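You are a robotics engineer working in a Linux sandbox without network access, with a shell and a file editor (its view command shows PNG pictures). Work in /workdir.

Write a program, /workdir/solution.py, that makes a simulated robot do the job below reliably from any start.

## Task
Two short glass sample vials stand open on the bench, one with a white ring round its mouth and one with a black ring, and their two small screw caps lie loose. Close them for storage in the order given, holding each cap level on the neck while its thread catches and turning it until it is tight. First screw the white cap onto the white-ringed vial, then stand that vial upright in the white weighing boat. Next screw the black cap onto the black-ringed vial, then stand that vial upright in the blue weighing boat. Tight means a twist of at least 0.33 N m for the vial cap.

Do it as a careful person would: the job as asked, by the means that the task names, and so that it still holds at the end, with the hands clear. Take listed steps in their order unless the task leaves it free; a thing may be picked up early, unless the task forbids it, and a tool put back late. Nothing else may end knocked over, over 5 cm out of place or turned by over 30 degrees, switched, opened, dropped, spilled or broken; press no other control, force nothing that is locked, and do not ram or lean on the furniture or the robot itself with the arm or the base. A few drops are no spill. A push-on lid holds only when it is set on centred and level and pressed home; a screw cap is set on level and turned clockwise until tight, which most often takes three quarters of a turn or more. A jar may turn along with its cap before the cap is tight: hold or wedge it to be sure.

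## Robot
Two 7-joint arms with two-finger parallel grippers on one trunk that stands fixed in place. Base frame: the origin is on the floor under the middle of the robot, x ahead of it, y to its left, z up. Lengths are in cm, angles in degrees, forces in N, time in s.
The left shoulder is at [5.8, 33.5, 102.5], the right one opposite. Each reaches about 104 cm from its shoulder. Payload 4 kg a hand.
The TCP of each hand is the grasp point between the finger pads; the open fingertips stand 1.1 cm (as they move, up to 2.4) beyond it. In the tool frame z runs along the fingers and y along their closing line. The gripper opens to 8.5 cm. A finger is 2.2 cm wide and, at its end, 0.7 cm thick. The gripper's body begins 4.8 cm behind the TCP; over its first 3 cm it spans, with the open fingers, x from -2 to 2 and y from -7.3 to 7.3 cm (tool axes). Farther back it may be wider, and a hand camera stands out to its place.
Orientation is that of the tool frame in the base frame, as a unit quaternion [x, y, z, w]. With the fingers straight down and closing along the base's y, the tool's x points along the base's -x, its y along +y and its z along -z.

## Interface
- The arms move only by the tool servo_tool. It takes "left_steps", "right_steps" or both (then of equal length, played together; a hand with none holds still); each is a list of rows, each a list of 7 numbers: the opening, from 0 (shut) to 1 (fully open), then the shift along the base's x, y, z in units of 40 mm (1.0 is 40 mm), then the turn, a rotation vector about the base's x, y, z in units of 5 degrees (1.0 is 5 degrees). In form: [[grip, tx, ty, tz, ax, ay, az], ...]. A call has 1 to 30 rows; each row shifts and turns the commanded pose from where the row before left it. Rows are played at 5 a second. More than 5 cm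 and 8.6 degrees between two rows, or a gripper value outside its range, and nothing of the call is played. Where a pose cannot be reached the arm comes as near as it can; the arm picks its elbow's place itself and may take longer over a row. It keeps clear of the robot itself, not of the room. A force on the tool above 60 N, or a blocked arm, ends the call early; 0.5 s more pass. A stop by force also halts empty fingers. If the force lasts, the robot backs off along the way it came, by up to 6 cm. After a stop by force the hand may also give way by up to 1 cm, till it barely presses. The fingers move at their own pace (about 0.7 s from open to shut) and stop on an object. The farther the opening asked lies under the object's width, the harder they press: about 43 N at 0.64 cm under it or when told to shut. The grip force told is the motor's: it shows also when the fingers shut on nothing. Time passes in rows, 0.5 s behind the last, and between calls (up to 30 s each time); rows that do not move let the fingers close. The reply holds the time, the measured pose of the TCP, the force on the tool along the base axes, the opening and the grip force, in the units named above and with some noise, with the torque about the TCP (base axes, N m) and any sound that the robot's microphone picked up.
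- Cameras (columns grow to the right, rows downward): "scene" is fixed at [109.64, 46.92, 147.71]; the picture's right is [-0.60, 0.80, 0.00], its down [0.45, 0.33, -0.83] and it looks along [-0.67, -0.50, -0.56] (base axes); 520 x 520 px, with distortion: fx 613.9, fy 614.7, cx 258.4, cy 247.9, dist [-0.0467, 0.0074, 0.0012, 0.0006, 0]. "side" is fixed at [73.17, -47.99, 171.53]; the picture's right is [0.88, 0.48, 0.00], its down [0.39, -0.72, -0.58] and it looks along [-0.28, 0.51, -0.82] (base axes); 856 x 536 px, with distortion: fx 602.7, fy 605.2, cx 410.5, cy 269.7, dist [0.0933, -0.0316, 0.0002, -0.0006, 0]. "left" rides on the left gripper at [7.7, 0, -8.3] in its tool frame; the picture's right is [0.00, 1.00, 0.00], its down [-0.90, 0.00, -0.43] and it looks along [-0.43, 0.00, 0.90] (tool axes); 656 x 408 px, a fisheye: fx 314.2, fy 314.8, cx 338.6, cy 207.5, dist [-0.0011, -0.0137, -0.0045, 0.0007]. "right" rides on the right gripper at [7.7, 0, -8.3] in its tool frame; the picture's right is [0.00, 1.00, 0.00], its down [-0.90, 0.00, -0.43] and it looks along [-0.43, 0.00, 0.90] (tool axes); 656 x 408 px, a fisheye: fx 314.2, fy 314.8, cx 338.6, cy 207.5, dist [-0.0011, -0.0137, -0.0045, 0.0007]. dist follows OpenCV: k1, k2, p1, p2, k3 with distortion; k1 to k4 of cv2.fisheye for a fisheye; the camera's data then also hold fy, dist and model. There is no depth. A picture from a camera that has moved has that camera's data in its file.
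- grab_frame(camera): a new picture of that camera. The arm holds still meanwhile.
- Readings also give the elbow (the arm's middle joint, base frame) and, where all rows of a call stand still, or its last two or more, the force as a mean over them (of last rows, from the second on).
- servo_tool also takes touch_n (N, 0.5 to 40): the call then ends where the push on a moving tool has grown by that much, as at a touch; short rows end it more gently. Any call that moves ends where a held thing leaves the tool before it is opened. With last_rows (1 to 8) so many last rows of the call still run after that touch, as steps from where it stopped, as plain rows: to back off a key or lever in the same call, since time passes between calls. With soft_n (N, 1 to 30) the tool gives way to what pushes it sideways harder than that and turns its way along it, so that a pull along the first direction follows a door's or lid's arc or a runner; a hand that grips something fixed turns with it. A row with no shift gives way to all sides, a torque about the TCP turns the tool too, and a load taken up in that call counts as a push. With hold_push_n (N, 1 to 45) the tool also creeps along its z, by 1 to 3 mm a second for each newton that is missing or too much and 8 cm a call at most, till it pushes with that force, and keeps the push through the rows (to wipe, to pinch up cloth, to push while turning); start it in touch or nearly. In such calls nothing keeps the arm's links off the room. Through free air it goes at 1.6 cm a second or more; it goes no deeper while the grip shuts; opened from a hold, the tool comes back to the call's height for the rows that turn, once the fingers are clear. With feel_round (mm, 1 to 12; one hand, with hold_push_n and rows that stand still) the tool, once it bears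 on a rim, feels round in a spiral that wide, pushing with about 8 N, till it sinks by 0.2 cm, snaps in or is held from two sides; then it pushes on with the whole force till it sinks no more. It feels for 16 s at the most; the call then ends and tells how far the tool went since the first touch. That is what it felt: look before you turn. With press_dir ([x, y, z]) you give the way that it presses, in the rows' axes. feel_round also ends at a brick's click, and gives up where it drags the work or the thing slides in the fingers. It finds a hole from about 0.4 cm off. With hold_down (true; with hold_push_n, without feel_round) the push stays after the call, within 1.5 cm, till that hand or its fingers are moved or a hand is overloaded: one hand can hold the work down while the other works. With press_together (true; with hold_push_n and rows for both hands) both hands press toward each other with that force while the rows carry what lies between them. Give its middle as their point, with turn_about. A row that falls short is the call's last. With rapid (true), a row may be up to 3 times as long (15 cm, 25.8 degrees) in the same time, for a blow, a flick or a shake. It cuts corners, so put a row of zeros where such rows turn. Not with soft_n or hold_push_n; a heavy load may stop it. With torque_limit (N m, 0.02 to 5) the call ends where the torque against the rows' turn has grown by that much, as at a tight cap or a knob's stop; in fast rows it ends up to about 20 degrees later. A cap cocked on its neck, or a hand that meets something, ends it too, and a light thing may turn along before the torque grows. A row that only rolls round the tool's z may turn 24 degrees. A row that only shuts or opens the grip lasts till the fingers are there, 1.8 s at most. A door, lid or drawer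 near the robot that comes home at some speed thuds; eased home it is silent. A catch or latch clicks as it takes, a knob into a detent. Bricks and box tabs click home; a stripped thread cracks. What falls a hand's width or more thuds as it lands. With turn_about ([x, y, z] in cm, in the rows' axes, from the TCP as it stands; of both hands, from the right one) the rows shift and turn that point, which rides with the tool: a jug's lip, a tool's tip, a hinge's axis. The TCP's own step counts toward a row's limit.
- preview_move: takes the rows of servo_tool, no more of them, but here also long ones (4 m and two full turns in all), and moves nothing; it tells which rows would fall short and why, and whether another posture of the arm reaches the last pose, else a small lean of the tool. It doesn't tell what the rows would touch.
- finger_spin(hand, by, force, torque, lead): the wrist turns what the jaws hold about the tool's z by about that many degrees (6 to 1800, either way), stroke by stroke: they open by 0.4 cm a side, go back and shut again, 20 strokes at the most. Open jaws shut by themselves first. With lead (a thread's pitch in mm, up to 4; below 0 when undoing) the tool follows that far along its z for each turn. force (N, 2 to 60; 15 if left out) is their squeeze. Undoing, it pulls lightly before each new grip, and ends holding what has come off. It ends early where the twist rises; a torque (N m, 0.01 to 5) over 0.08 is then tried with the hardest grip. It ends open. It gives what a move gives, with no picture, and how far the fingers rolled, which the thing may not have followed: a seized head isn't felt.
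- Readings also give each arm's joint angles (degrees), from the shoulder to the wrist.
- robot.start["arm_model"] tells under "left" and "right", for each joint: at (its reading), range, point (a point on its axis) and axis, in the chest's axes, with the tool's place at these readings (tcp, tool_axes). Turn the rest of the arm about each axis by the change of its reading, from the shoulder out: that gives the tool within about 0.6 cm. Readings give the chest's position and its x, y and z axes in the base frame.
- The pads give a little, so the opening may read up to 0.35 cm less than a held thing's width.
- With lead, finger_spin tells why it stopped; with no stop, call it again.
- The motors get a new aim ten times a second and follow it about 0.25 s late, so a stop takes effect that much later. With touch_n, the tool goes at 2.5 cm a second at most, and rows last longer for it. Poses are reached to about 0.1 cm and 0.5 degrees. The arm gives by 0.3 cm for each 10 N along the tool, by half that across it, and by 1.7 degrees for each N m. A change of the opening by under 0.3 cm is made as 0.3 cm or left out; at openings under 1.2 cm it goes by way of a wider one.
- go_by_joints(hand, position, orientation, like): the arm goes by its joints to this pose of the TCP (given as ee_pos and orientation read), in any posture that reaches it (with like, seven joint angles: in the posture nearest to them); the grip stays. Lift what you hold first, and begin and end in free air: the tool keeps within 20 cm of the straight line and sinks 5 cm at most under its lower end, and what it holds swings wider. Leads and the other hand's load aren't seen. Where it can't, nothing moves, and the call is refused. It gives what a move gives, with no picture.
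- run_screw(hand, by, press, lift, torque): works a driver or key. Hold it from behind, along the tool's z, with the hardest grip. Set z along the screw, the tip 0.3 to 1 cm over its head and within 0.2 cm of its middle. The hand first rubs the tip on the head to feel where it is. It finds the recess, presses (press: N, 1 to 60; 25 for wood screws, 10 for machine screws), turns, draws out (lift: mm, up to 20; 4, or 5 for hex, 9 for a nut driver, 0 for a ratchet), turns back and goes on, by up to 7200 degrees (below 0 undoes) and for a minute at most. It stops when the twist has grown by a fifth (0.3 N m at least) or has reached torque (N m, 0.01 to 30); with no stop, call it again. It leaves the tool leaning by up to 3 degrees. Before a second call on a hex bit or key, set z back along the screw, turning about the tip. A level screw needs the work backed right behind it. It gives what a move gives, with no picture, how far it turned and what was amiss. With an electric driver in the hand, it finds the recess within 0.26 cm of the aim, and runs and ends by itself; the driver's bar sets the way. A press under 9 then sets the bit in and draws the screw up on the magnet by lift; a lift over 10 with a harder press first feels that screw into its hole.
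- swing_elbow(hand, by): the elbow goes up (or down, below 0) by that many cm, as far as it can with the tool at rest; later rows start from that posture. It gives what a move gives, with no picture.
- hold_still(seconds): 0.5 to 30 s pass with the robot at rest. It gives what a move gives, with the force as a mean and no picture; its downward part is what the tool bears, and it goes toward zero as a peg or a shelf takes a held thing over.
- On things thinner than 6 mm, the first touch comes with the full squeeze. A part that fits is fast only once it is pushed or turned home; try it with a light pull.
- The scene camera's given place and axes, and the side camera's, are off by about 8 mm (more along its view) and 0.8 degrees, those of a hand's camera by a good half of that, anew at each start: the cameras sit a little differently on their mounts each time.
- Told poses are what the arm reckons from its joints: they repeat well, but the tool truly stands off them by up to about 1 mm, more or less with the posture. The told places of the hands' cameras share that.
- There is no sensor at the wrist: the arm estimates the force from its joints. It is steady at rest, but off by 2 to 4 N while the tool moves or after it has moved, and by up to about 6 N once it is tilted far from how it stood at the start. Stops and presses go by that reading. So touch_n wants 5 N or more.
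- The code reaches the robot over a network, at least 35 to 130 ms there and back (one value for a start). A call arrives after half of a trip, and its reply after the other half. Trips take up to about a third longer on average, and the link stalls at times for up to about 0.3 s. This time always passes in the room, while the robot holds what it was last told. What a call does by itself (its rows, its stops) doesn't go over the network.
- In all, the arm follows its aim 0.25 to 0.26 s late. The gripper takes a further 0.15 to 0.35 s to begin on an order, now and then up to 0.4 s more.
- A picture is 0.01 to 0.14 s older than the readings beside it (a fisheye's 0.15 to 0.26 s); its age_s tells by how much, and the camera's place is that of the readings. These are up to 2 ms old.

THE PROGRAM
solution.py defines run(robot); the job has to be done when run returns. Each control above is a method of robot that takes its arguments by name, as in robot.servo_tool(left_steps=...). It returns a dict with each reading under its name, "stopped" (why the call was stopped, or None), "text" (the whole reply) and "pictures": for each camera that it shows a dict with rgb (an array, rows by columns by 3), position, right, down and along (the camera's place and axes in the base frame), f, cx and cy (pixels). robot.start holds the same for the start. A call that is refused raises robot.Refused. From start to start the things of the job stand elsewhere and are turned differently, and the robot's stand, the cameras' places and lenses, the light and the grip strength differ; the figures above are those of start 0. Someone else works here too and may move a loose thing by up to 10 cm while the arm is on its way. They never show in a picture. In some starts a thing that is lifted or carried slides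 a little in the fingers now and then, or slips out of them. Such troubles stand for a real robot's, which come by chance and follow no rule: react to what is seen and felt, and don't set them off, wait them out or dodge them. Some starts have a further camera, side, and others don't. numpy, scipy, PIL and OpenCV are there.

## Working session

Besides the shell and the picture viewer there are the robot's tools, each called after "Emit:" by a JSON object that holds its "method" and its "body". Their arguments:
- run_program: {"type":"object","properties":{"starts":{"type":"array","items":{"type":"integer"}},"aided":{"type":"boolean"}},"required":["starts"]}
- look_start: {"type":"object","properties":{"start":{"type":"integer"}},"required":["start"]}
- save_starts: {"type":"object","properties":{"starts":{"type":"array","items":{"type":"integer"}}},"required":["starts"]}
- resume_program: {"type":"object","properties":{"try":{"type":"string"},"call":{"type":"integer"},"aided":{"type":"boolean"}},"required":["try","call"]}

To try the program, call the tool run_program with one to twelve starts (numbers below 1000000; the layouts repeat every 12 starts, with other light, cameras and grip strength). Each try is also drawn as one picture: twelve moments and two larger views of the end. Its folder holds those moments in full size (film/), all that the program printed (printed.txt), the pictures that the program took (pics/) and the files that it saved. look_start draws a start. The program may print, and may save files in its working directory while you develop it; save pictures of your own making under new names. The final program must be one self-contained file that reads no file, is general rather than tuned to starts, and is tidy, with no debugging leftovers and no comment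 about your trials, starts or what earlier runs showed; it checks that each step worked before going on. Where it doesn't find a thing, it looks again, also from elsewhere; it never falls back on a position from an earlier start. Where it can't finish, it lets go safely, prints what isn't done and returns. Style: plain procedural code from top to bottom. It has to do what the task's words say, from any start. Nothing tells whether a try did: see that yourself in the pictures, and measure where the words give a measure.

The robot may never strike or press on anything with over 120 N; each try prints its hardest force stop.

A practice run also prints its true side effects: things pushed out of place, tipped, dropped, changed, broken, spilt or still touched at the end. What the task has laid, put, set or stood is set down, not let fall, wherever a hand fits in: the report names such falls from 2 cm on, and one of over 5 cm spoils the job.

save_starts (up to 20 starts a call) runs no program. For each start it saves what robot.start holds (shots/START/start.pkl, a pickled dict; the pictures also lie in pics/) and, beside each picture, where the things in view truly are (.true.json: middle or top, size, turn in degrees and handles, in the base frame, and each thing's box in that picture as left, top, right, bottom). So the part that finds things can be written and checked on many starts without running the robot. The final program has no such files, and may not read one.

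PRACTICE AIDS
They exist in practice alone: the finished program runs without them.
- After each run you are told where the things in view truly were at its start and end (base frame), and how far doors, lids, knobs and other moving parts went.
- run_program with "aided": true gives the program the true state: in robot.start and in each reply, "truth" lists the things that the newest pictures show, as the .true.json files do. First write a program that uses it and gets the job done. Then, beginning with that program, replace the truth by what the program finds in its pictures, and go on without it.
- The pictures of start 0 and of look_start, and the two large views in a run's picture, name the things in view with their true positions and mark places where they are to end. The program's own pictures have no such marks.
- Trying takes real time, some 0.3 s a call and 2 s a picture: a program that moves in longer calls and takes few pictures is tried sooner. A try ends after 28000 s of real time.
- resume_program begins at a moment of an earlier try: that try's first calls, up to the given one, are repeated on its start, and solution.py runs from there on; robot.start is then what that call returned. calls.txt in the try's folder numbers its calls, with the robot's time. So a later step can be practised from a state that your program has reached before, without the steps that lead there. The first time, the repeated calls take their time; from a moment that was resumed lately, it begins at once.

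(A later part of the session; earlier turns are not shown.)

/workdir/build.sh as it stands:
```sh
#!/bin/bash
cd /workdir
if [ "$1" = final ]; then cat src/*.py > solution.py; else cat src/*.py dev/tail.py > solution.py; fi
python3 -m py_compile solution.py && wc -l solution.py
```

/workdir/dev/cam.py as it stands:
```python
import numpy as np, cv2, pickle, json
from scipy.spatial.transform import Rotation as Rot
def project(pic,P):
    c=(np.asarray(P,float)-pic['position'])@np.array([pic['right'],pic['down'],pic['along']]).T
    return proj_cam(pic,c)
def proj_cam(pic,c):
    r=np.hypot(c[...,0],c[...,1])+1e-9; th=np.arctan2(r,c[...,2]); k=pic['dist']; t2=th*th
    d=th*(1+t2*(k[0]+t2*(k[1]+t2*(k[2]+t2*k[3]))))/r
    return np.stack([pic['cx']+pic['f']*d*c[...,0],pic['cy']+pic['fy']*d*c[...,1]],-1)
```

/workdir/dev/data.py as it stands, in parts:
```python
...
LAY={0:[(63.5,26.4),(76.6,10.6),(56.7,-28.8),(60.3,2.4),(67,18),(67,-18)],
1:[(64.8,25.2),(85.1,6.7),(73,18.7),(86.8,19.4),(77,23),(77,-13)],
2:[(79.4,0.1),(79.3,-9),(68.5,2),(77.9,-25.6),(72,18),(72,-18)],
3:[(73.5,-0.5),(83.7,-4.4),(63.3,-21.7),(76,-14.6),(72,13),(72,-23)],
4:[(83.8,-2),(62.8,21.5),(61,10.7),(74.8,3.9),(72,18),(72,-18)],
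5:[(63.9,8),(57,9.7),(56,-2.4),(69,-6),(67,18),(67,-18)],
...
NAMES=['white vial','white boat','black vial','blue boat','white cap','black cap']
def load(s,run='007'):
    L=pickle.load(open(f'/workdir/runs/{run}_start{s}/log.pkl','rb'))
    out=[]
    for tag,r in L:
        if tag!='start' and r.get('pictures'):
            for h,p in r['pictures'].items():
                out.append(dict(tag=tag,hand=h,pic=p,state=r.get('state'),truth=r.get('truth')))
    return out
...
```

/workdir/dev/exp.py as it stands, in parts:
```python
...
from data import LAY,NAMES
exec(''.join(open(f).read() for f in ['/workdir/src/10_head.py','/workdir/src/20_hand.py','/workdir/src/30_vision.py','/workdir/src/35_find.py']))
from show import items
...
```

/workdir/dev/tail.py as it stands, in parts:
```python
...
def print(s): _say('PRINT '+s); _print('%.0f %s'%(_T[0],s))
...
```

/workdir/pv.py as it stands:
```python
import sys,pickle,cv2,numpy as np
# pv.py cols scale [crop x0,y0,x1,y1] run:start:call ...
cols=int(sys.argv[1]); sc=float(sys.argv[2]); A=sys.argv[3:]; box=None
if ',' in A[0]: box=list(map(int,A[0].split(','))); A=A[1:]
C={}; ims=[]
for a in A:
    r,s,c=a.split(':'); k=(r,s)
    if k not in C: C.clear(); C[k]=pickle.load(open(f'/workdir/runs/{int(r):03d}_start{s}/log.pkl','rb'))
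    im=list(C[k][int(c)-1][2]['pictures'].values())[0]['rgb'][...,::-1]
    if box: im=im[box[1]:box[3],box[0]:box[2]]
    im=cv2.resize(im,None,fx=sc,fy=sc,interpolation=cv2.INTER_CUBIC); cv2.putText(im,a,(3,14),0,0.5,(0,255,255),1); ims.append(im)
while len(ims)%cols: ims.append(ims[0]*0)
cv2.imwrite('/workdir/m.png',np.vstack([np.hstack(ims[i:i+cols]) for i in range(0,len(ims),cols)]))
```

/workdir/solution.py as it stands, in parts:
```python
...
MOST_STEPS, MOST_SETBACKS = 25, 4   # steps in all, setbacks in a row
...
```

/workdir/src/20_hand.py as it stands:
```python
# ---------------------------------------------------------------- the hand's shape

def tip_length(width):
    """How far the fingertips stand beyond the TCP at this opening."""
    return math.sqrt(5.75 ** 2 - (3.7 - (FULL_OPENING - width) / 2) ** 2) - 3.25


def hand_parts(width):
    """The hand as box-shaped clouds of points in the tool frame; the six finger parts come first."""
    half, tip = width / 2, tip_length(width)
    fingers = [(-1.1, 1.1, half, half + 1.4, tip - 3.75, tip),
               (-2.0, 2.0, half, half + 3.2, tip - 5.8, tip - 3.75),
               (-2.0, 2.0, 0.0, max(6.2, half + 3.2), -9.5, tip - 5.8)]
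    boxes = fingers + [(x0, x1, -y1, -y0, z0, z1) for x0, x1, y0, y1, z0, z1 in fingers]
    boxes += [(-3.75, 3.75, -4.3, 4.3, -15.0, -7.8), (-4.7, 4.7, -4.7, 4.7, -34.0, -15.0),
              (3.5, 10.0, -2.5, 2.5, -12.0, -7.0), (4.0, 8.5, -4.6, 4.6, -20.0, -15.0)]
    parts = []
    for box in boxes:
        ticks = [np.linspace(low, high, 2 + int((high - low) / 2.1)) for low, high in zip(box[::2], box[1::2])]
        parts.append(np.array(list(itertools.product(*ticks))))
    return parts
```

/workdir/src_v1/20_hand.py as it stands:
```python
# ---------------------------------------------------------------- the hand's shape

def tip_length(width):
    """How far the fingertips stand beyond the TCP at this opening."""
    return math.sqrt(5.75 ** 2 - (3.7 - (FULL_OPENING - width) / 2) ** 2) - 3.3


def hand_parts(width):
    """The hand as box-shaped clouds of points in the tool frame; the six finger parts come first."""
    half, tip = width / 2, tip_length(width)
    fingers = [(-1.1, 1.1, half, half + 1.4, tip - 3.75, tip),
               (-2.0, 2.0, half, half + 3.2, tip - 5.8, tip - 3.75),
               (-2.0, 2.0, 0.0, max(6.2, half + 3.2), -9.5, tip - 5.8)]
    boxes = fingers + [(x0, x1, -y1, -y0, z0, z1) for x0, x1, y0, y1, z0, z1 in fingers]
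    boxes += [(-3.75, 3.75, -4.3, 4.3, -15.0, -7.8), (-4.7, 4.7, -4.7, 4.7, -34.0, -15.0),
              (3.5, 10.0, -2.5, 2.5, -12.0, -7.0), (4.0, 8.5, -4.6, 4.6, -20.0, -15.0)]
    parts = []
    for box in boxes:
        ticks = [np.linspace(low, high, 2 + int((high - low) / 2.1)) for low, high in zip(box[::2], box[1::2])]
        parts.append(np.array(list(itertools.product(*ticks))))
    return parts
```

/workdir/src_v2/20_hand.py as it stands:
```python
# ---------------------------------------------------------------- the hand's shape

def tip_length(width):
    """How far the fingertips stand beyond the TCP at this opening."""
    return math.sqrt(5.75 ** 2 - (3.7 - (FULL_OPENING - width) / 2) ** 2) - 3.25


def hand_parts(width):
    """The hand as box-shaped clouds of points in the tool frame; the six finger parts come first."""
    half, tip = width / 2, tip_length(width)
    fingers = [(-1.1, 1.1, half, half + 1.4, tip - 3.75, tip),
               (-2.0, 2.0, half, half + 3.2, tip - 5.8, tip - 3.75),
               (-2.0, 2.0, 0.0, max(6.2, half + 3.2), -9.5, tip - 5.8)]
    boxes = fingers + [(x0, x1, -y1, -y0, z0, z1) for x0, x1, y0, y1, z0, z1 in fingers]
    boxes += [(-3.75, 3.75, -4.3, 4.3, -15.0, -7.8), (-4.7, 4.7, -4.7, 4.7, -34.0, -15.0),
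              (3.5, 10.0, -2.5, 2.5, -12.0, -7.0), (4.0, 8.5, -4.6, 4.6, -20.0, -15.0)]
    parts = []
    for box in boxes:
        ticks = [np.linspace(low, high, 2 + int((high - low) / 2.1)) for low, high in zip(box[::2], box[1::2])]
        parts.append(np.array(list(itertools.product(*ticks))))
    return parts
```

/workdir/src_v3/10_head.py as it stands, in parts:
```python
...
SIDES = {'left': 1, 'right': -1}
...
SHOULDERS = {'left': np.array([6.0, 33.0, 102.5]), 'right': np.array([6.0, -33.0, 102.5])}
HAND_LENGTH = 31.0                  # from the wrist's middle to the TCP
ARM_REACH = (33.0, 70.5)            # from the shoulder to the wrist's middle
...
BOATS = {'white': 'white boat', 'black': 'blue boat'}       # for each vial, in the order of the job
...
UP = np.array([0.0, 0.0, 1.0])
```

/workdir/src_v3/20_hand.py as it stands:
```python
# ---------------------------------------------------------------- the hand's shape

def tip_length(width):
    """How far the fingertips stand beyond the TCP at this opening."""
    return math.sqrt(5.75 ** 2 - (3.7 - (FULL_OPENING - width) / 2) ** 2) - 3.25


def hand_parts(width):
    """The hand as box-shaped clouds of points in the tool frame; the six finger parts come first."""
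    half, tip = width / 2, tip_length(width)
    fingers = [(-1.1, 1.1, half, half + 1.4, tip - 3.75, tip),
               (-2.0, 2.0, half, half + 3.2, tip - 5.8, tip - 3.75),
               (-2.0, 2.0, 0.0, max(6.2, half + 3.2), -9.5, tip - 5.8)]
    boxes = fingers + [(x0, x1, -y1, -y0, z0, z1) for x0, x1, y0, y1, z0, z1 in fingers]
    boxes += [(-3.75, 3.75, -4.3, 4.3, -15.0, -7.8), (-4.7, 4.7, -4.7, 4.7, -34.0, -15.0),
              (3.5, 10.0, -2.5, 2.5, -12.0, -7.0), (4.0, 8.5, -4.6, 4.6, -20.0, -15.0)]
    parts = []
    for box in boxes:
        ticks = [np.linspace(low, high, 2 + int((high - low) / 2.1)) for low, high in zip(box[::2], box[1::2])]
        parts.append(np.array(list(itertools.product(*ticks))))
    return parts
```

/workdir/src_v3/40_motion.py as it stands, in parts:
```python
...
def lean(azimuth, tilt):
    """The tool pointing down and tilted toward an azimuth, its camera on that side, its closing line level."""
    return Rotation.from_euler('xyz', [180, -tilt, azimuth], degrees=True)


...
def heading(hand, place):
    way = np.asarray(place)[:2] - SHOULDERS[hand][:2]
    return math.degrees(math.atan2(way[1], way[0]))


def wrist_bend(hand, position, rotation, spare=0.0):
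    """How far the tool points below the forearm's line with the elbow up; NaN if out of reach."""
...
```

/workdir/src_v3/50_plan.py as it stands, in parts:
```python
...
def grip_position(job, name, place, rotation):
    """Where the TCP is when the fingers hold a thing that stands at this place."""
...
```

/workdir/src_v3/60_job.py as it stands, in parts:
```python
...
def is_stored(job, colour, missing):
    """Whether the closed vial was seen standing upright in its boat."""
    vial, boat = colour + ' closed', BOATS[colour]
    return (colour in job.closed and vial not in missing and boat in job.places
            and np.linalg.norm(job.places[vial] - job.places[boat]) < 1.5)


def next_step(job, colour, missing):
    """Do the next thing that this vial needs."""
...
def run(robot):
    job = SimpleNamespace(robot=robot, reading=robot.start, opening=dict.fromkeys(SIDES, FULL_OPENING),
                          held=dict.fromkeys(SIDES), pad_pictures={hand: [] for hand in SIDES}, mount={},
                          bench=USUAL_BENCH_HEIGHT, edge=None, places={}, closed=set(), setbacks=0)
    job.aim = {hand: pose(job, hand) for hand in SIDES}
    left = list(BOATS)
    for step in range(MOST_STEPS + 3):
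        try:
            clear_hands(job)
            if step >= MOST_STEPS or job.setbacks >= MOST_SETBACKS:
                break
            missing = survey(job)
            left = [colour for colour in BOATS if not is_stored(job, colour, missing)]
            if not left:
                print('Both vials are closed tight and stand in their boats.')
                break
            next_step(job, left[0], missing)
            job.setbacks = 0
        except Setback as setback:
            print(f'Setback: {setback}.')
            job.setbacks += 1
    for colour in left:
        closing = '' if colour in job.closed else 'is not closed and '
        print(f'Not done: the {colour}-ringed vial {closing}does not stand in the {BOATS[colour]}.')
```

```bash
cd /workdir && cat > dev/nudge.py <<'E'
import sys,pickle,glob,numpy as np
for d in sorted(sum([glob.glob(f'/workdir/runs/{int(a):03d}_start*') for a in sys.argv[1:]],[])):
    L=pickle.load(open(d+'/log.pkl','rb')); known=[]
    for i,(n,k,r,last) in enumerate(L):
        for o in r.get('truth',[]):
            if o['name']!='weighing boat': continue
            c=np.array(o['centre'][:2])
            if not known or (len(known)<2 and np.linalg.norm(known[0]-c)>7): known.append(c); continue
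            j=int(np.argmin([np.linalg.norm(q-c) for q in known]))
            if np.linalg.norm(known[j]-c)>0.25:
                print(d[-11:],'#%d'%(i+1),n,'t%.0f'%r.get('time',0),known[j],'->',c); known[j]=c
E
python dev/nudge.py 12 17
```

```text
012_start53 #63 servo_tool t126 [57.   9.7] -> [57.3  9.7]
012_start53 #64 servo_tool t128 [57.3  9.7] -> [57.4  9.4]
012_start53 #138 servo_tool t234 [57.4  9.4] -> [57.1  8.8]
017_start62 #247 servo_tool t433 [ 77.9 -25.6] -> [ 73.6 -28.2]
017_start62 #248 servo_tool t434 [ 73.6 -28.2] -> [ 71.2 -29.7]
017_start65 #63 servo_tool t129 [57.   9.7] -> [57.5  9.3]
017_start65 #137 servo_tool t234 [57.5  9.3] -> [57.3  8.7]
```

```bash
cd /workdir && python tr.py 17 65 110 131 | cut -c1-250; python tr.py 17 65 226 238 | cut -c1-250;  python tr.py 17 62 424 445 | cut -c1-250; python pv.py 2 1 17:65:57 17:65:59 17:65:64 17:65:66 2>&1 | tail -1
```

```text
 110.1 #53 servo l [66.97,18.04,88.57] R(-73,0) w3.81 F[1.1,-0.8,-0.3] T-0.34 oT0.07
 111.9 #54 servo l [66.97,18.04,88.58] R(-73,0) w2.45 F[1.1,-0.8,-0.4] T-0.34 oT0.05
 118.6 #55 servo l [68.23,24.11,98.47] R(73,0) w2.45 F[1.5,-0.1,-0.5] T-0.08 oT0.12
 119.4 #56 servo l [68.24,24.08,98.5] R(73,0) w2.45 F[1.6,-0.1,-0.5] T-0.07 oT0.1
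 119.4 #57 pic left boat[57.0,9.7,87.0] boat[69.0,-6.0,87.0] cap[67.0,-18.0,86.6] vial[56.0,-2.4,89.0] vial[68.3,24.0,89.0]
 119.4 locate(white vial,[68.33, 24.0],11.000) = ([68.21, 23.88],0.565)
 119.4 > grasp(right,white vial,42.443,70)
 124.7 #58 go_by r [61.9,18.11,102.93] R(43,70) w8.53 F[-0.3,0.3,-1.1] T-0.04 oT-0.13
 126.5 #59 servo r [61.87,18.09,91.33] R(43,70) w4.84 F[0.9,1.7,-0.5] T-0.1 oT-0.12
 126.5 locate(white vial,[68.21, 23.88],11.000) = ([68.24, 24.03],0.601)
 127.5 #61 servo r [62.94,19.21,90.79] R(43,70) w4.8 F[1.3,1.0,0.7] T-0.1 oT-0.11
 127.5 locate(white vial,[68.24, 24.03],11.000) = ([68.27, 24.09],0.612)
 128.6 #63 servo r [65.37,21.44,89.58] R(43,70) w4.84 F[0.1,0.6,-0.2] T-0.04 oT-0.14
 130.8 #64 servo{'touch_n': 6} r [67.44,23.32,88.57] R(43,70) w4.84 F[-0.3,0.0,-0.2] T0.17 oT-0.16
 226.9 #134 servo l [68.2,24.07,102.91] R(36,0) w3.53 F[-0.5,0.2,-1.0] T-0.08 oT0.21
 230.2 #135 go_by l [49.99,42.03,109.96] R(0,20) w3.53 F[1.2,-1.5,1.4] T-0.04 oT0.21
 231.8 #136 servo r [67.49,23.32,88.56] R(43,70) w3.72 F[0.1,0.2,-1.5] T0.21 oT-0.09
 234.1 #137 servo r [62.65,18.86,102.91] R(43,70) w3.72 F[0.8,1.2,-0.8] T-0.02 oT-0.09
 429.3 #242 go_by r [69.36,-18.41,102.82] R(13,5) w8.52 F[0.0,-0.1,-0.2] T-0.06 oT0.19
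 430.6 #243 servo r [71.23,-18.07,96.58] R(13,5) w3.76 F[-0.1,0.8,-0.1] T0.03 oT0.17
 430.6 #244 pic right boat[77.9,-25.6,87.0] boat[79.3,-9.0,87.0] cap[72.0,-18.0,86.6] cap[79.4,-8.9,92.1] vial[65.3,-8.1,89.0] vial[79.4,-8.9,89.4]
 430.6 locate(black cap,[72.02, -17.88],11.000) = ([71.84, -17.94],0.649)
 431.7 #245 servo r [71.18,-18.04,95.2] R(13,5) w3.76 F[-0.2,-0.5,0.6] T-0.01 oT0.17
 431.7 locate(black cap,[71.84, -17.94],11.000) = ([71.84, -17.97],0.646)
 432.7 #247 servo r [71.52,-18.03,91.65] R(13,5) w3.76 F[-0.1,0.4,1.1] T-0.09 oT0.17
 434.4 #248 servo{'touch_n': 6} r [71.74,-17.98,89.59] R(13,5) w3.76 F[-0.5,1.1,0.9] T-0.18 oT0.17
 437.5 #249 servo{'touch_n': 6} r [71.72,-18.0,88.4] R(13,5) w3.76 F[-0.8,0.0,1.8] T-0.12 oT0.17 !! stopped in row 13 (right hand): touch
 438.4 #250 servo r [71.74,-18.01,88.64] R(13,5) w3.76 F[-0.8,-1.0,0.7] T-0.04 oT0.18
 438.4 #251 pic right boat[71.2,-29.7,87.0]
 438.4 locate(black cap,[71.84, -17.97],11.000) = ([71.87, -18.0],0.429)
 439.5 #252 servo r [71.74,-17.99,88.65] R(13,5) w3.76 F[-0.7,-1.0,0.7] T-0.04 oT0.18
 441.2 #253 servo r [71.73,-17.99,88.65] R(13,5) w2.41 F[-0.6,-1.0,0.7] T-0.04 oT0.17
 441.2 > set_down(right,[69.2, -18.0],R(13,5))
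 442.6 #254 servo r [69.13,-18.05,89.42] R(13,5) w2.41 F[0.7,-0.4,0.6] T-0.07 oT0.18
 443.5 #255 servo{'touch_n': 6} r [69.15,-18.03,89.47] R(13,5) w2.41 F[0.7,-0.3,0.6] T-0.08 oT0.19
IndexError: list index out of range
```

```bash
cd /workdir && ls runs/018_start77/film runs/017_start65/film | tr '\n' ' '; python - <<'E'
import cv2,glob,numpy as np
fs=[f for d in('018_start77','017_start65','012_start53') for f in sorted(glob.glob(f'/workdir/runs/{d}/film/*.png')) if 128<int(f.split('_')[-1][:-5])<230]
print(fs); I=[cv2.imread(f) for f in fs[:2]]; print(I[0].shape)
cv2.imwrite('/workdir/m.png',np.hstack([cv2.resize(i,None,fx=1.4,fy=1.4,interpolation=cv2.INTER_CUBIC) for i in I]))
E
```

```text
runs/017_start65/film: 00_0s.png 01_26s.png 02_61s.png 03_83s.png 04_110s.png 05_142s.png 06_176s.png 07_220s.png 08_281s.png 09_351s.png 10_433s.png 11_532s.png  runs/018_start77/film: 00_0s.png 01_26s.png 02_60s.png 03_82s.png 04_108s.png 05_138s.png 06_181s.png 07_227s.png 08_286s.png 09_372s.png 10_460s.png 11_557s.png ['/workdir/runs/018_start77/film/05_138s.png', '/workdir/runs/018_start77/film/06_181s.png', '/workdir/runs/018_start77/film/07_227s.png', '/workdir/runs/017_start65/film/05_142s.png', '/workdir/runs/017_start65/film/06_176s.png', '/workdir/runs/017_start65/film/07_220s.png', '/workdir/runs/012_start53/film/05_138s.png', '/workdir/runs/012_start53/film/06_184s.png']
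(400, 640, 3)
```

View /workdir/m.png

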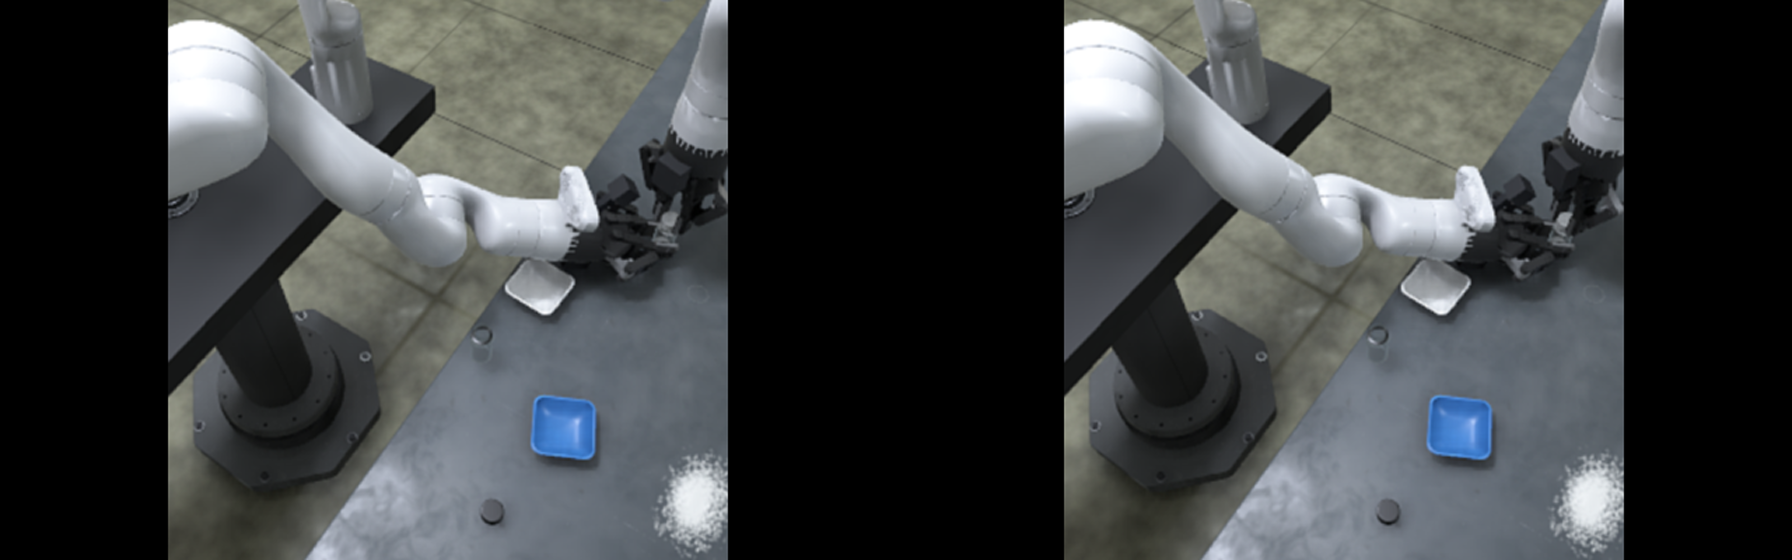

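```bash
cd /workdir && python - <<'E'
import cv2,glob,numpy as np
a=cv2.imread('runs/018_start77/pics/000_scene.png'); b=cv2.imread('runs/018_start77/pics/000_side.png') if glob.glob('runs/018_start77/pics/000_side.png') else cv2.imread('start0/pics/000_side.png')
c=cv2.imread('runs/018_start73/film/11_741s.png'); d=cv2.imread('runs/018_start73/film/08_432s.png'); e=cv2.imread('runs/018_start73/film/01_26s.png')
g=lambda i:(255*(i/255.)**0.55).astype(np.uint8)
crop=lambda i,x,y,r:cv2.resize(g(i[max(0,y-r):max(0,y-r)+2*r,x-r:x+r]),(440,440),interpolation=cv2.INTER_CUBIC)
cv2.imwrite('m.png',np.hstack([crop(c,280,55,55),crop(d,360,170,55),crop(e,310,140,55)]))
E
```

```text
(no output)
```

View /workdir/m.png

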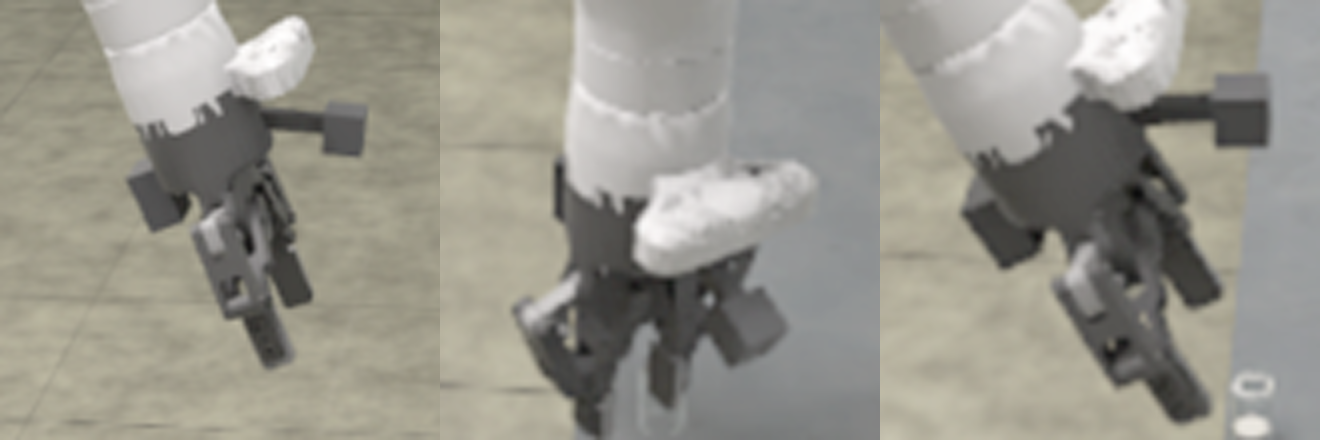

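```bash
cd /workdir && ls shots | tr '\n' ' ' && python - <<'E'
import cv2,glob,pickle,numpy as np,itertools
from scipy.spatial.transform import Rotation as R
out=[]
def proj(p,P):
    A=np.array([p['right'],p['down'],p['along']]); Q=(P-p['position'])@A.T
    K=np.array([[p['f'],0,p['cx']],[0,p.get('fy',p['f']),p['cy']],[0,0,1.]])
    return cv2.projectPoints(Q,np.zeros(3),np.zeros(3),K,np.array(p['dist'],float))[0][:,0],Q[:,2].mean()
C=[]
for f in sorted(glob.glob('shots/*/start.pkl')):
    S=pickle.load(open(f,'rb'))
    for cam in('scene','side'):
        if cam not in S['pictures']: continue
        p=S['pictures'][cam]
        for h in('left','right'):
            Rm=R.from_quat(S[h+'_orientation']); t=np.array(S[h+'_ee_pos'])
            c=t+Rm.apply([0,0,-9]); uv,d=proj(p,c[None]); ray=(c-p['position']); ray/=np.linalg.norm(ray)
            H,W=p['rgb'].shape[:2]
            if 50<uv[0,0]<W-50 and 50<uv[0,1]<H-50: C.append((abs(ray@Rm.apply([0,1,0]))*p['f']/d,f,cam,h,S))
C.sort(key=lambda x:-x[0])
for sc,f,cam,h,S in C[:4]:
    p=S['pictures'][cam]; Rm=R.from_quat(S[h+'_orientation']); t=np.array(S[h+'_ee_pos'])
    uv,d=proj(p,(t+Rm.apply([0,0,-8]))[None]); r=int(13*p['f']/d); x,y=uv[0].astype(int); z=400/(2*r)
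    im=cv2.copyMakeBorder(p['rgb'][...,::-1],r,r,r,r,0)[y:y+2*r,x:x+2*r]; im=cv2.resize((255*(im/255.)**.55).astype(np.uint8),(400,400),interpolation=cv2.INTER_CUBIC)
    for box,col in(((-6.2,-3.5,-2,2,-12.5,-8),(0,0,255)),((-1.1,1.1,4.27,5,-2.6,1.1),(0,255,0)),((-1.1,1.1,-5,-4.27,-2.6,1.1),(0,255,0)),((6.5,9.5,-1.4,1.4,-11.5,-8.3),(255,0,0))):
        V=np.array(list(itertools.product(box[:2],box[2:4],box[4:]))); q=((proj(p,t+Rm.apply(V))[0]-[x-r,y-r]+.5)*z).astype(np.int32)
        cv2.polylines(im,[cv2.convexHull(q)],True,col,1)
    out.append(im); print(sc,f,cam,h)
cv2.imwrite('m.png',np.hstack(out))
E
```

```text
0 1 10 11 12 13 14 15 16 17 18 19 2 3 4 5 6 7 8 9 10.530068002969285 shots/13/start.pkl side left
10.073485655011394 shots/16/start.pkl side right
8.380467368667654 shots/10/start.pkl scene right
7.705346351733823 shots/13/start.pkl side right
```

View /workdir/m.png

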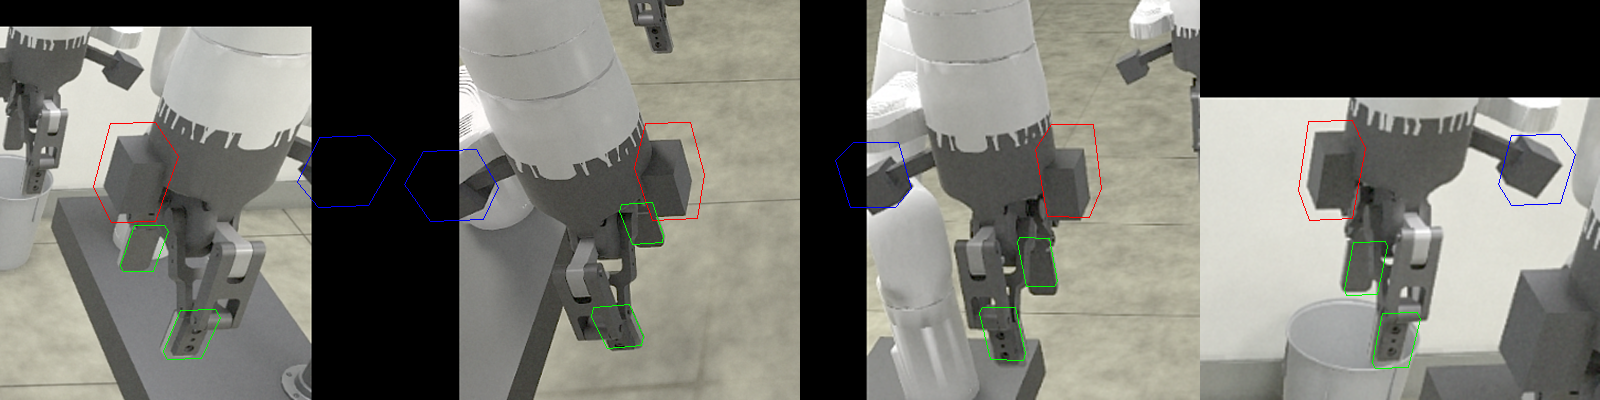

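```bash
cd /workdir && python - <<'E'
import pickle,glob,numpy as np
from scipy.spatial.transform import Rotation as R
rows=[]
for d in sorted(glob.glob('runs/01[0-27]_start*')+glob.glob('runs/019_start*')):
    L=pickle.load(open(d+'/log.pkl','rb'))
    for i,(n,k,r,last) in enumerate(L):
        for h in('left','right'):
            if n=='servo_tool' and h+'_steps' in k and 'touch_n' in k and R.from_quat(r[h+'_orientation']).apply([0,0,1])[2]>-0.5:
                F=[L[j][2][h+'_ft_force'][2] for j in range(i,min(len(L),i+40)) if h+'_ft_force' in L[j][2]]
                Z=[L[j][2][h+'_ee_pos'][2] for j in range(i,min(len(L),i+40)) if h+'_ft_force' in L[j][2]]
                rows.append((Z[0],F[0]-last[h+'_ft_force'][2],F[0],min(Z),bool(r['stopped']),d[5:]))
a=np.array([x[:4] for x in rows]); print(len(a),'stopped',[x for x in rows if x[4]])
for lo,hi in((0,88.45),(88.45,88.5),(88.5,88.55),(88.55,88.6),(88.6,88.7),(88.7,99)):
    m=(a[:,0]>=lo)&(a[:,0]<hi)
    if m.any(): print(lo,hi,m.sum(),'dF %.1f sd %.1f max %.1f  F %.1f  minZ %.2f'%(a[m,1].mean(),a[m,1].std(),a[m,1].max(),a[m,2].mean(),a[m,3].min()))
E
```

```text
106 stopped []
88.45 88.5 1 dF -1.5 sd 0.0 max -1.5  F -0.7  minZ 88.46
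88.5 88.55 10 dF -0.1 sd 1.0 max 1.7  F 0.3  minZ 88.50
88.55 88.6 31 dF -0.4 sd 1.3 max 2.4  F 0.5  minZ 88.53
88.6 88.7 59 dF 0.1 sd 1.0 max 1.7  F -0.2  minZ 88.51
88.7 99 5 dF -0.3 sd 0.6 max 0.5  F 1.9  minZ 88.67
```

```bash
cd /workdir && python - <<'E'
p='src/20_hand.py'
s=open(p).read()
old='''    boxes += [(-3.75, 3.75, -4.3, 4.3, -15.0, -7.8), (-4.7, 4.7, -4.7, 4.7, -34.0, -15.0),
              (3.5, 10.0, -2.5, 2.5, -12.0, -7.0), (4.0, 8.5, -4.6, 4.6, -20.0, -15.0)]
'''
new='''    boxes += [(-3.75, 3.75, -4.3, 4.3, -15.0, -7.8),        # the gripper's body
              (-5.7, -3.5, -1.8, 1.8, -12.0, -8.2),         # the box on its back
              (3.5, 10.0, -2.5, 2.5, -12.0, -7.0),          # the camera
              (-4.7, 4.7, -4.7, 4.7, -34.0, -15.0),         # the wrist
              (4.0, 8.5, -4.6, 4.6, -20.0, -15.0)]          # the housing on the wrist
'''
assert old in s
open(p,'w').write(s.replace(old,new))
E
cat dev/t3.py
```

```text
import sys,glob,time; sys.path.insert(0,'/workdir/dev')
from data import LAY,NAMES
exec(''.join(open(f).read() for f in sorted(glob.glob('/workdir/src/*.py'))))
np.set_printoptions(suppress=True,precision=1)
for s in range(12):
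    job=SimpleNamespace(bench=86.0,edge=LAY[s][4][0]-13.5,places={n:np.array(p,float) for n,p in zip(NAMES,LAY[s])},closed=set(),setbacks=0)
    t=time.time(); out=f'{s}:'
    for colour,boat in ORDER:
        vial,cap=colour+' vial',colour+' cap'
        for it in range(4):
            capper,place,az=plan_capping(job,colour)
            if np.any(place!=job.places[vial]):
                c,w=best_carry(job,vial,place); out+=f' mv {job.places[vial]}->{place} {w and (w[0][0],w[1])}'; job.places[vial]=place; continue
            if best_azimuth(job,capper,cap,job.places[cap],0)[1] is None:
                for spot in free_spots(job, cap, job.places[cap]):
                    if best_azimuth(job, capper, cap, spot, 0, spare=1.0)[0] < 1: break
                c,w=best_carry(job,cap,spot); out+=f' cap {job.places[cap]}->{spot} {w and (w[0][0],w[1])}'; job.places[cap]=spot; continue
            out+=f' CAP {capper[0]} swing {az-heading(OTHER[capper],place):.0f}'; break
        del job.places[cap]; job.places[colour+' closed']=job.places.pop(vial)
        c,w=best_carry(job,colour+' closed',job.places[boat]); out+=f' boat {w and (w[0][0],w[1])} {c:.1f}\n   '; job.places[colour+' closed']=job.places[boat]
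    print(out,round(time.time()-t,1))
```

```bash
cd /workdir && cat > dev/t3.py <<'E'
# offline planner: t3.py SRC [n random layouts]
import sys,glob,time; sys.path.insert(0,'/workdir/dev')
from data import LAY,NAMES
exec(''.join(open(f).read() for f in sorted(glob.glob(f'/workdir/{sys.argv[1]}/*.py'))))
np.set_printoptions(suppress=True,precision=1)
LOG=[]
def pick_up(job,hand,name,az,tilt): job.held[hand]=name; job.aim[hand]=(grip_position(job,name,job.places[name],lean(az,tilt)),lean(az,tilt)); LOG.append(f'{name[0]}{name.split()[1][:2]}:{hand[0]}{tilt}')
def move(job,hand,path,**k):
    if any(not wrist_bend(hand,*s)>0 for s in path[:-1]): LOG.append('!REACH')
    job.aim[hand]=path[-1]
def look(job,hand,name,window=0): return job.places[name]
def touch(*a,**k): return True
def let_go(job,hand): job.held[hand]=None
def grasp(job,hand,name,az,tilt): LOG.append('HOLD%s%.0f,%.0f/%.0f'%(hand[0],*job.places[name],az-heading(hand,job.places[name])))
def seat_cap(job,hand,*a): job.held[hand]=None
def tighten(*a): return True
def sim(lay):
    job=SimpleNamespace(bench=86.0,edge=lay[4][0]-13.5,places={n:np.array(p,float) for n,p in zip(NAMES,lay)},closed=set(),setbacks=0,held=dict.fromkeys(SIDES),aim={}); LOG.clear()
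    for step in range(25):
        left=[c for c in BOATS if not is_stored(job,c,[])]
        if not left: return step
        try: next_step(job,left[0],[]); job.setbacks=0
        except Setback as e:
            LOG.append(f'!{e}'); job.setbacks+=1
            if job.setbacks>3: break
    return -1
if len(sys.argv)==2:
    for s in range(12): print(s,sim(LAY[s]),' '.join(LOG))
else:
    N=[]
    for s in range(int(sys.argv[2]),int(sys.argv[3])):
        rng=np.random.default_rng(s); base=LAY[s%12]; e=base[4][0]-13.5
        while True:
            P=np.c_[rng.uniform(e+1.5,min(e+26,87),4),rng.uniform(-30,38,4)]; P[[1,3],1]=rng.uniform(-26,22,2); P[[1,3],0]=np.maximum(P[[1,3],0],e+3.5)
            A=np.vstack([P,base[4:]]); r=np.array([1.4,5,1.4,5,1.2,1.2]); D=np.linalg.norm(A[:,None]-A,axis=2)-r-r[:,None]+99*np.eye(6)
            if D.min()>0.6 and D[np.ix_([0,2],[0,2,4,5])].min()>2.5: break
        n=sim([tuple(p) for p in A]); N.append(n)
        if n<0 or n>10 or any('!' in l for l in LOG): print(s,n,np.round(A).tolist(),' '.join(LOG)[:300],flush=True)
    print('steps',np.bincount(np.array(N)+1))
E
(python dev/t3.py src_v3 > o1.txt & python dev/t3.py src > o2.txt; wait); diff o1.txt o2.txt; cat o2.txt | cut -c1-150
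```

```text
6c6
< 5 5 wvi:l0 wca:l0 HOLDr68,24/0 wcl:l0 bca:r0 HOLDl56,-2/30 bcl:r5
---
> 5 5 wvi:l0 wca:l0 HOLDr64,24/-30 wcl:l0 bca:r0 HOLDl56,-2/30 bcl:r5
0 4 wca:l0 HOLDr64,26/0 wcl:l15 bca:r0 HOLDl57,-29/0 bcl:r0
1 7 wca:l10 wca:l0 HOLDr65,25/0 wcl:l30 bvi:l5 bca:r15 bca:l0 HOLDr68,16/0 bcl:l25
2 8 wvi:l25 wca:l5 wca:l0 HOLDr68,14/0 wcl:r20 bvi:l10 bca:r5 bca:r0 HOLDl66,-8/0 bcl:r10
3 7 wvi:l15 wca:l5 wca:l0 HOLDr66,8/0 wcl:r30 bca:r5 bca:r0 HOLDl63,-22/0 bcl:r10
4 7 wvi:r30 wca:l5 wca:r0 HOLDl66,-8/0 wcl:l10 bca:r15 bca:l0 HOLDr61,11/0 bcl:l15
5 5 wvi:l0 wca:l0 HOLDr64,24/-30 wcl:l0 bca:r0 HOLDl56,-2/30 bcl:r5
6 8 wvi:l15 wca:l5 wca:l0 HOLDr68,16/0 wcl:l20 bvi:r0 bca:r5 bca:r0 HOLDl66,-24/0 bcl:r0
7 7 wvi:l20 wca:l5 wca:l0 HOLDr68,16/0 wcl:r20 bca:r5 bca:r0 HOLDl65,-7/0 bcl:r15
8 4 wca:l0 HOLDr70,22/-15 wcl:l0 bca:r0 HOLDl68,-28/0 bcl:r5
9 8 wvi:l15 wca:l5 wca:l0 HOLDr66,10/0 wcl:l30 bvi:r15 bca:r5 bca:r0 HOLDl70,-22/0 bcl:r0
10 4 wca:l0 HOLDr56,28/0 wcl:l10 bca:r0 HOLDl66,-24/0 bcl:r15
11 6 wca:l5 wca:l0 HOLDr66,37/0 wcl:l15 bca:r5 bca:r0 HOLDl64,-18/0 bcl:l20
```

```bash
cd /workdir && (timeout 560 python dev/t3.py src 0 100 > o1.txt 2>&1 & timeout 560 python dev/t3.py src 100 200 > o2.txt 2>&1; wait); cat o1.txt o2.txt | cut -c1-420
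```

```text
7 8 [[75.0, -10.0], [82.0, 12.0], [79.0, -30.0], [66.0, -4.0], [72.0, 13.0], [72.0, -23.0]] wvi:r15 wca:l15 !REACH wca:r0 HOLDl68,-20/0 wcl:l25 bvi:r15 bca:r5 bca:r0 HOLDl70,-28/0 bcl:r5
25 8 [[66.0, -4.0], [79.0, 0.0], [82.0, -10.0], [78.0, -20.0], [77.0, 23.0], [77.0, -13.0]] wvi:l10 wca:l15 wca:l0 HOLDr68,16/0 wcl:l25 bvi:r20 !REACH bca:l35 !REACH bca:r0 HOLDl68,-16/0 bcl:r15
90 7 [[84.0, -1.0], [84.0, 16.0], [63.0, 29.0], [75.0, -7.0], [72.0, 13.0], [72.0, -23.0]] wvi:l30 !REACH wca:l5 wca:l0 HOLDr66,8/0 wcl:l25 bca:r10 bca:l0 HOLDr63,29/0 bcl:l25
99 -1 [[76.0, -27.0], [79.0, 12.0], [78.0, 31.0], [70.0, 5.0], [72.0, 13.0], [72.0, -23.0]] wvi:r10 !no hand can get at the white cap !no hand can get at the white cap !no hand can get at the white cap !no hand can get at the white cap
steps [ 1  0  0  0  0  4 10 18 39 28]
143 7 [[70.0, 18.0], [84.0, -4.0], [72.0, -4.0], [76.0, -20.0], [72.0, 23.0], [72.0, -13.0]] wca:l5 wca:l0 !REACH HOLDr70,18/0 wcl:r30 bvi:r10 bca:l25 bca:r0 HOLDl66,-8/0 bcl:r10
170 8 [[73.0, 23.0], [71.0, -5.0], [75.0, -11.0], [68.0, 9.0], [72.0, 18.0], [72.0, -18.0]] wvi:l5 wca:l5 wca:l0 HOLDr70,24/0 wcl:l15 bvi:l25 !REACH bca:r5 bca:r0 HOLDl66,-16/0 bcl:r15
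182 7 [[70.0, -7.0], [78.0, -26.0], [65.0, -24.0], [79.0, 5.0], [72.0, 18.0], [72.0, -18.0]] wvi:r5 wca:l5 wca:r0 HOLDl66,-8/0 wcl:r10 bca:r5 bca:r0 HOLDl65,-24/0 bcl:l25 !REACH
198 7 [[66.0, 14.0], [72.0, -13.0], [81.0, -1.0], [72.0, -3.0], [72.0, 13.0], [72.0, -23.0]] wca:l5 wca:l0 HOLDr66,14/0 wcl:r15 bvi:l25 !REACH bca:r5 bca:l0 HOLDr66,8/0 bcl:r10
199 7 [[84.0, 27.0], [83.0, 20.0], [64.0, 37.0], [84.0, -10.0], [72.0, 13.0], [72.0, -23.0]] wvi:l20 wca:l5 wca:l0 HOLDr70,22/0 wcl:l20 bca:r10 bca:l0 HOLDr64,37/0 bcl:r45 !REACH
steps [ 0  0  0  0  0  2 14 24 33 27]
```

```bash
cd /workdir && python - <<'E'
s=open('dev/t3.py').read()
s=s.replace("LOG.append('!REACH')","LOG.append('!REACH%.1f'%(max(np.linalg.norm(p-HAND_LENGTH*r.apply(UP)-SHOULDERS[hand]) for p,r in path)-ARM_REACH[1]))")
s=s.replace("for s in range(int(sys.argv[2]),int(sys.argv[3])):","for s in eval(sys.argv[2]):")
open('dev/t3.py','w').write(s)
E
python dev/t3.py src "[7,25,90,143,170,182,198,199]" | cut -c1-300; grep -h "cannot reach\|fell short\|falls short" runs/01[0-9]_*/trace.txt | cut -c1-260 | head
```

```text
7 8 [[75.0, -10.0], [82.0, 12.0], [79.0, -30.0], [66.0, -4.0], [72.0, 13.0], [72.0, -23.0]] wvi:r15 wca:l15 !REACH0.1 wca:r0 HOLDl68,-20/0 wcl:l25 bvi:r15 bca:r5 bca:r0 HOLDl70,-28/0 bcl:r5
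25 8 [[66.0, -4.0], [79.0, 0.0], [82.0, -10.0], [78.0, -20.0], [77.0, 23.0], [77.0, -13.0]] wvi:l10 wca:l15 wca:l0 HOLDr68,16/0 wcl:l25 bvi:r20 !REACH0.1 bca:l35 !REACH0.2 bca:r0 HOLDl68,-16/0 bcl:r15
90 7 [[84.0, -1.0], [84.0, 16.0], [63.0, 29.0], [75.0, -7.0], [72.0, 13.0], [72.0, -23.0]] wvi:l30 !REACH0.1 wca:l5 wca:l0 HOLDr66,8/0 wcl:l25 bca:r10 bca:l0 HOLDr63,29/0 bcl:l25
143 7 [[70.0, 18.0], [84.0, -4.0], [72.0, -4.0], [76.0, -20.0], [72.0, 23.0], [72.0, -13.0]] wca:l5 wca:l0 !REACH0.7 HOLDr70,18/0 wcl:r30 bvi:r10 bca:l25 bca:r0 HOLDl66,-8/0 bcl:r10
170 8 [[73.0, 23.0], [71.0, -5.0], [75.0, -11.0], [68.0, 9.0], [72.0, 18.0], [72.0, -18.0]] wvi:l5 wca:l5 wca:l0 HOLDr70,24/0 wcl:l15 bvi:l25 !REACH0.0 bca:r5 bca:r0 HOLDl66,-16/0 bcl:r15
182 7 [[70.0, -7.0], [78.0, -26.0], [65.0, -24.0], [79.0, 5.0], [72.0, 18.0], [72.0, -18.0]] wvi:r5 wca:l5 wca:r0 HOLDl66,-8/0 wcl:r10 bca:r5 bca:r0 HOLDl65,-24/0 bcl:l25 !REACH0.1
198 7 [[66.0, 14.0], [72.0, -13.0], [81.0, -1.0], [72.0, -3.0], [72.0, 13.0], [72.0, -23.0]] wca:l5 wca:l0 HOLDr66,14/0 wcl:r15 bvi:l25 !REACH0.1 bca:r5 bca:l0 HOLDr66,8/0 bcl:r10
199 7 [[84.0, 27.0], [83.0, 20.0], [64.0, 37.0], [84.0, -10.0], [72.0, 13.0], [72.0, -23.0]] wvi:l20 wca:l5 wca:l0 HOLDr70,22/0 wcl:l20 bca:r10 bca:l0 HOLDr64,37/0 bcl:r45 !REACH-19.9
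steps [0 0 0 0 0 0 0 0 5 3]
    raise Setback(f'the {hand} hand cannot reach its place')
<run_path>.Setback: the left hand cannot reach its place
```

```bash
cd /workdir && python - <<'E'
p='src/60_job.py'
s=open(p).read()
old="    for step in range(MOST_STEPS + 3):\n"
assert old in s
s=s.replace(old,"    for step in range(MOST_STEPS + 3):      # the spare rounds only clear the hands\n")
old="        except Setback as setback:\n"
assert old in s
s=s.replace(old,"        except (Setback, robot.Refused) as setback:\n")
open(p,'w').write(s)
E
./build.sh final && awk 'length>120' solution.py | wc -l && python - <<'E'
import ast,re
s=open('/workdir/solution.py').read(); t=ast.parse(s)
names=[n.name for n in t.body if isinstance(n,(ast.FunctionDef,ast.ClassDef))]+[x.id for n in t.body if isinstance(n,ast.Assign) for x in ast.walk(n.targets[0]) if isinstance(x,ast.Name)]+[a.asname or a.name for n in t.body if isinstance(n,(ast.Import,ast.ImportFrom)) for a in n.names]
print('unused:',[n for n in names if len(re.findall(r'\b'+n+r'\b',s))<2])
for f in t.body:
    if isinstance(f,ast.FunctionDef):
        loads={x.id for x in ast.walk(f) if isinstance(x,ast.Name) and isinstance(x.ctx,ast.Load)}
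        st={x.id for x in ast.walk(f) if isinstance(x,ast.Name) and isinstance(x.ctx,ast.Store)}|{a.arg for a in f.args.args}
        if st-loads-{'_'}: print(f.name,st-loads)
E
cp solution.py sol_020.bak
```

```text
852 solution.py
0
unused: []
```

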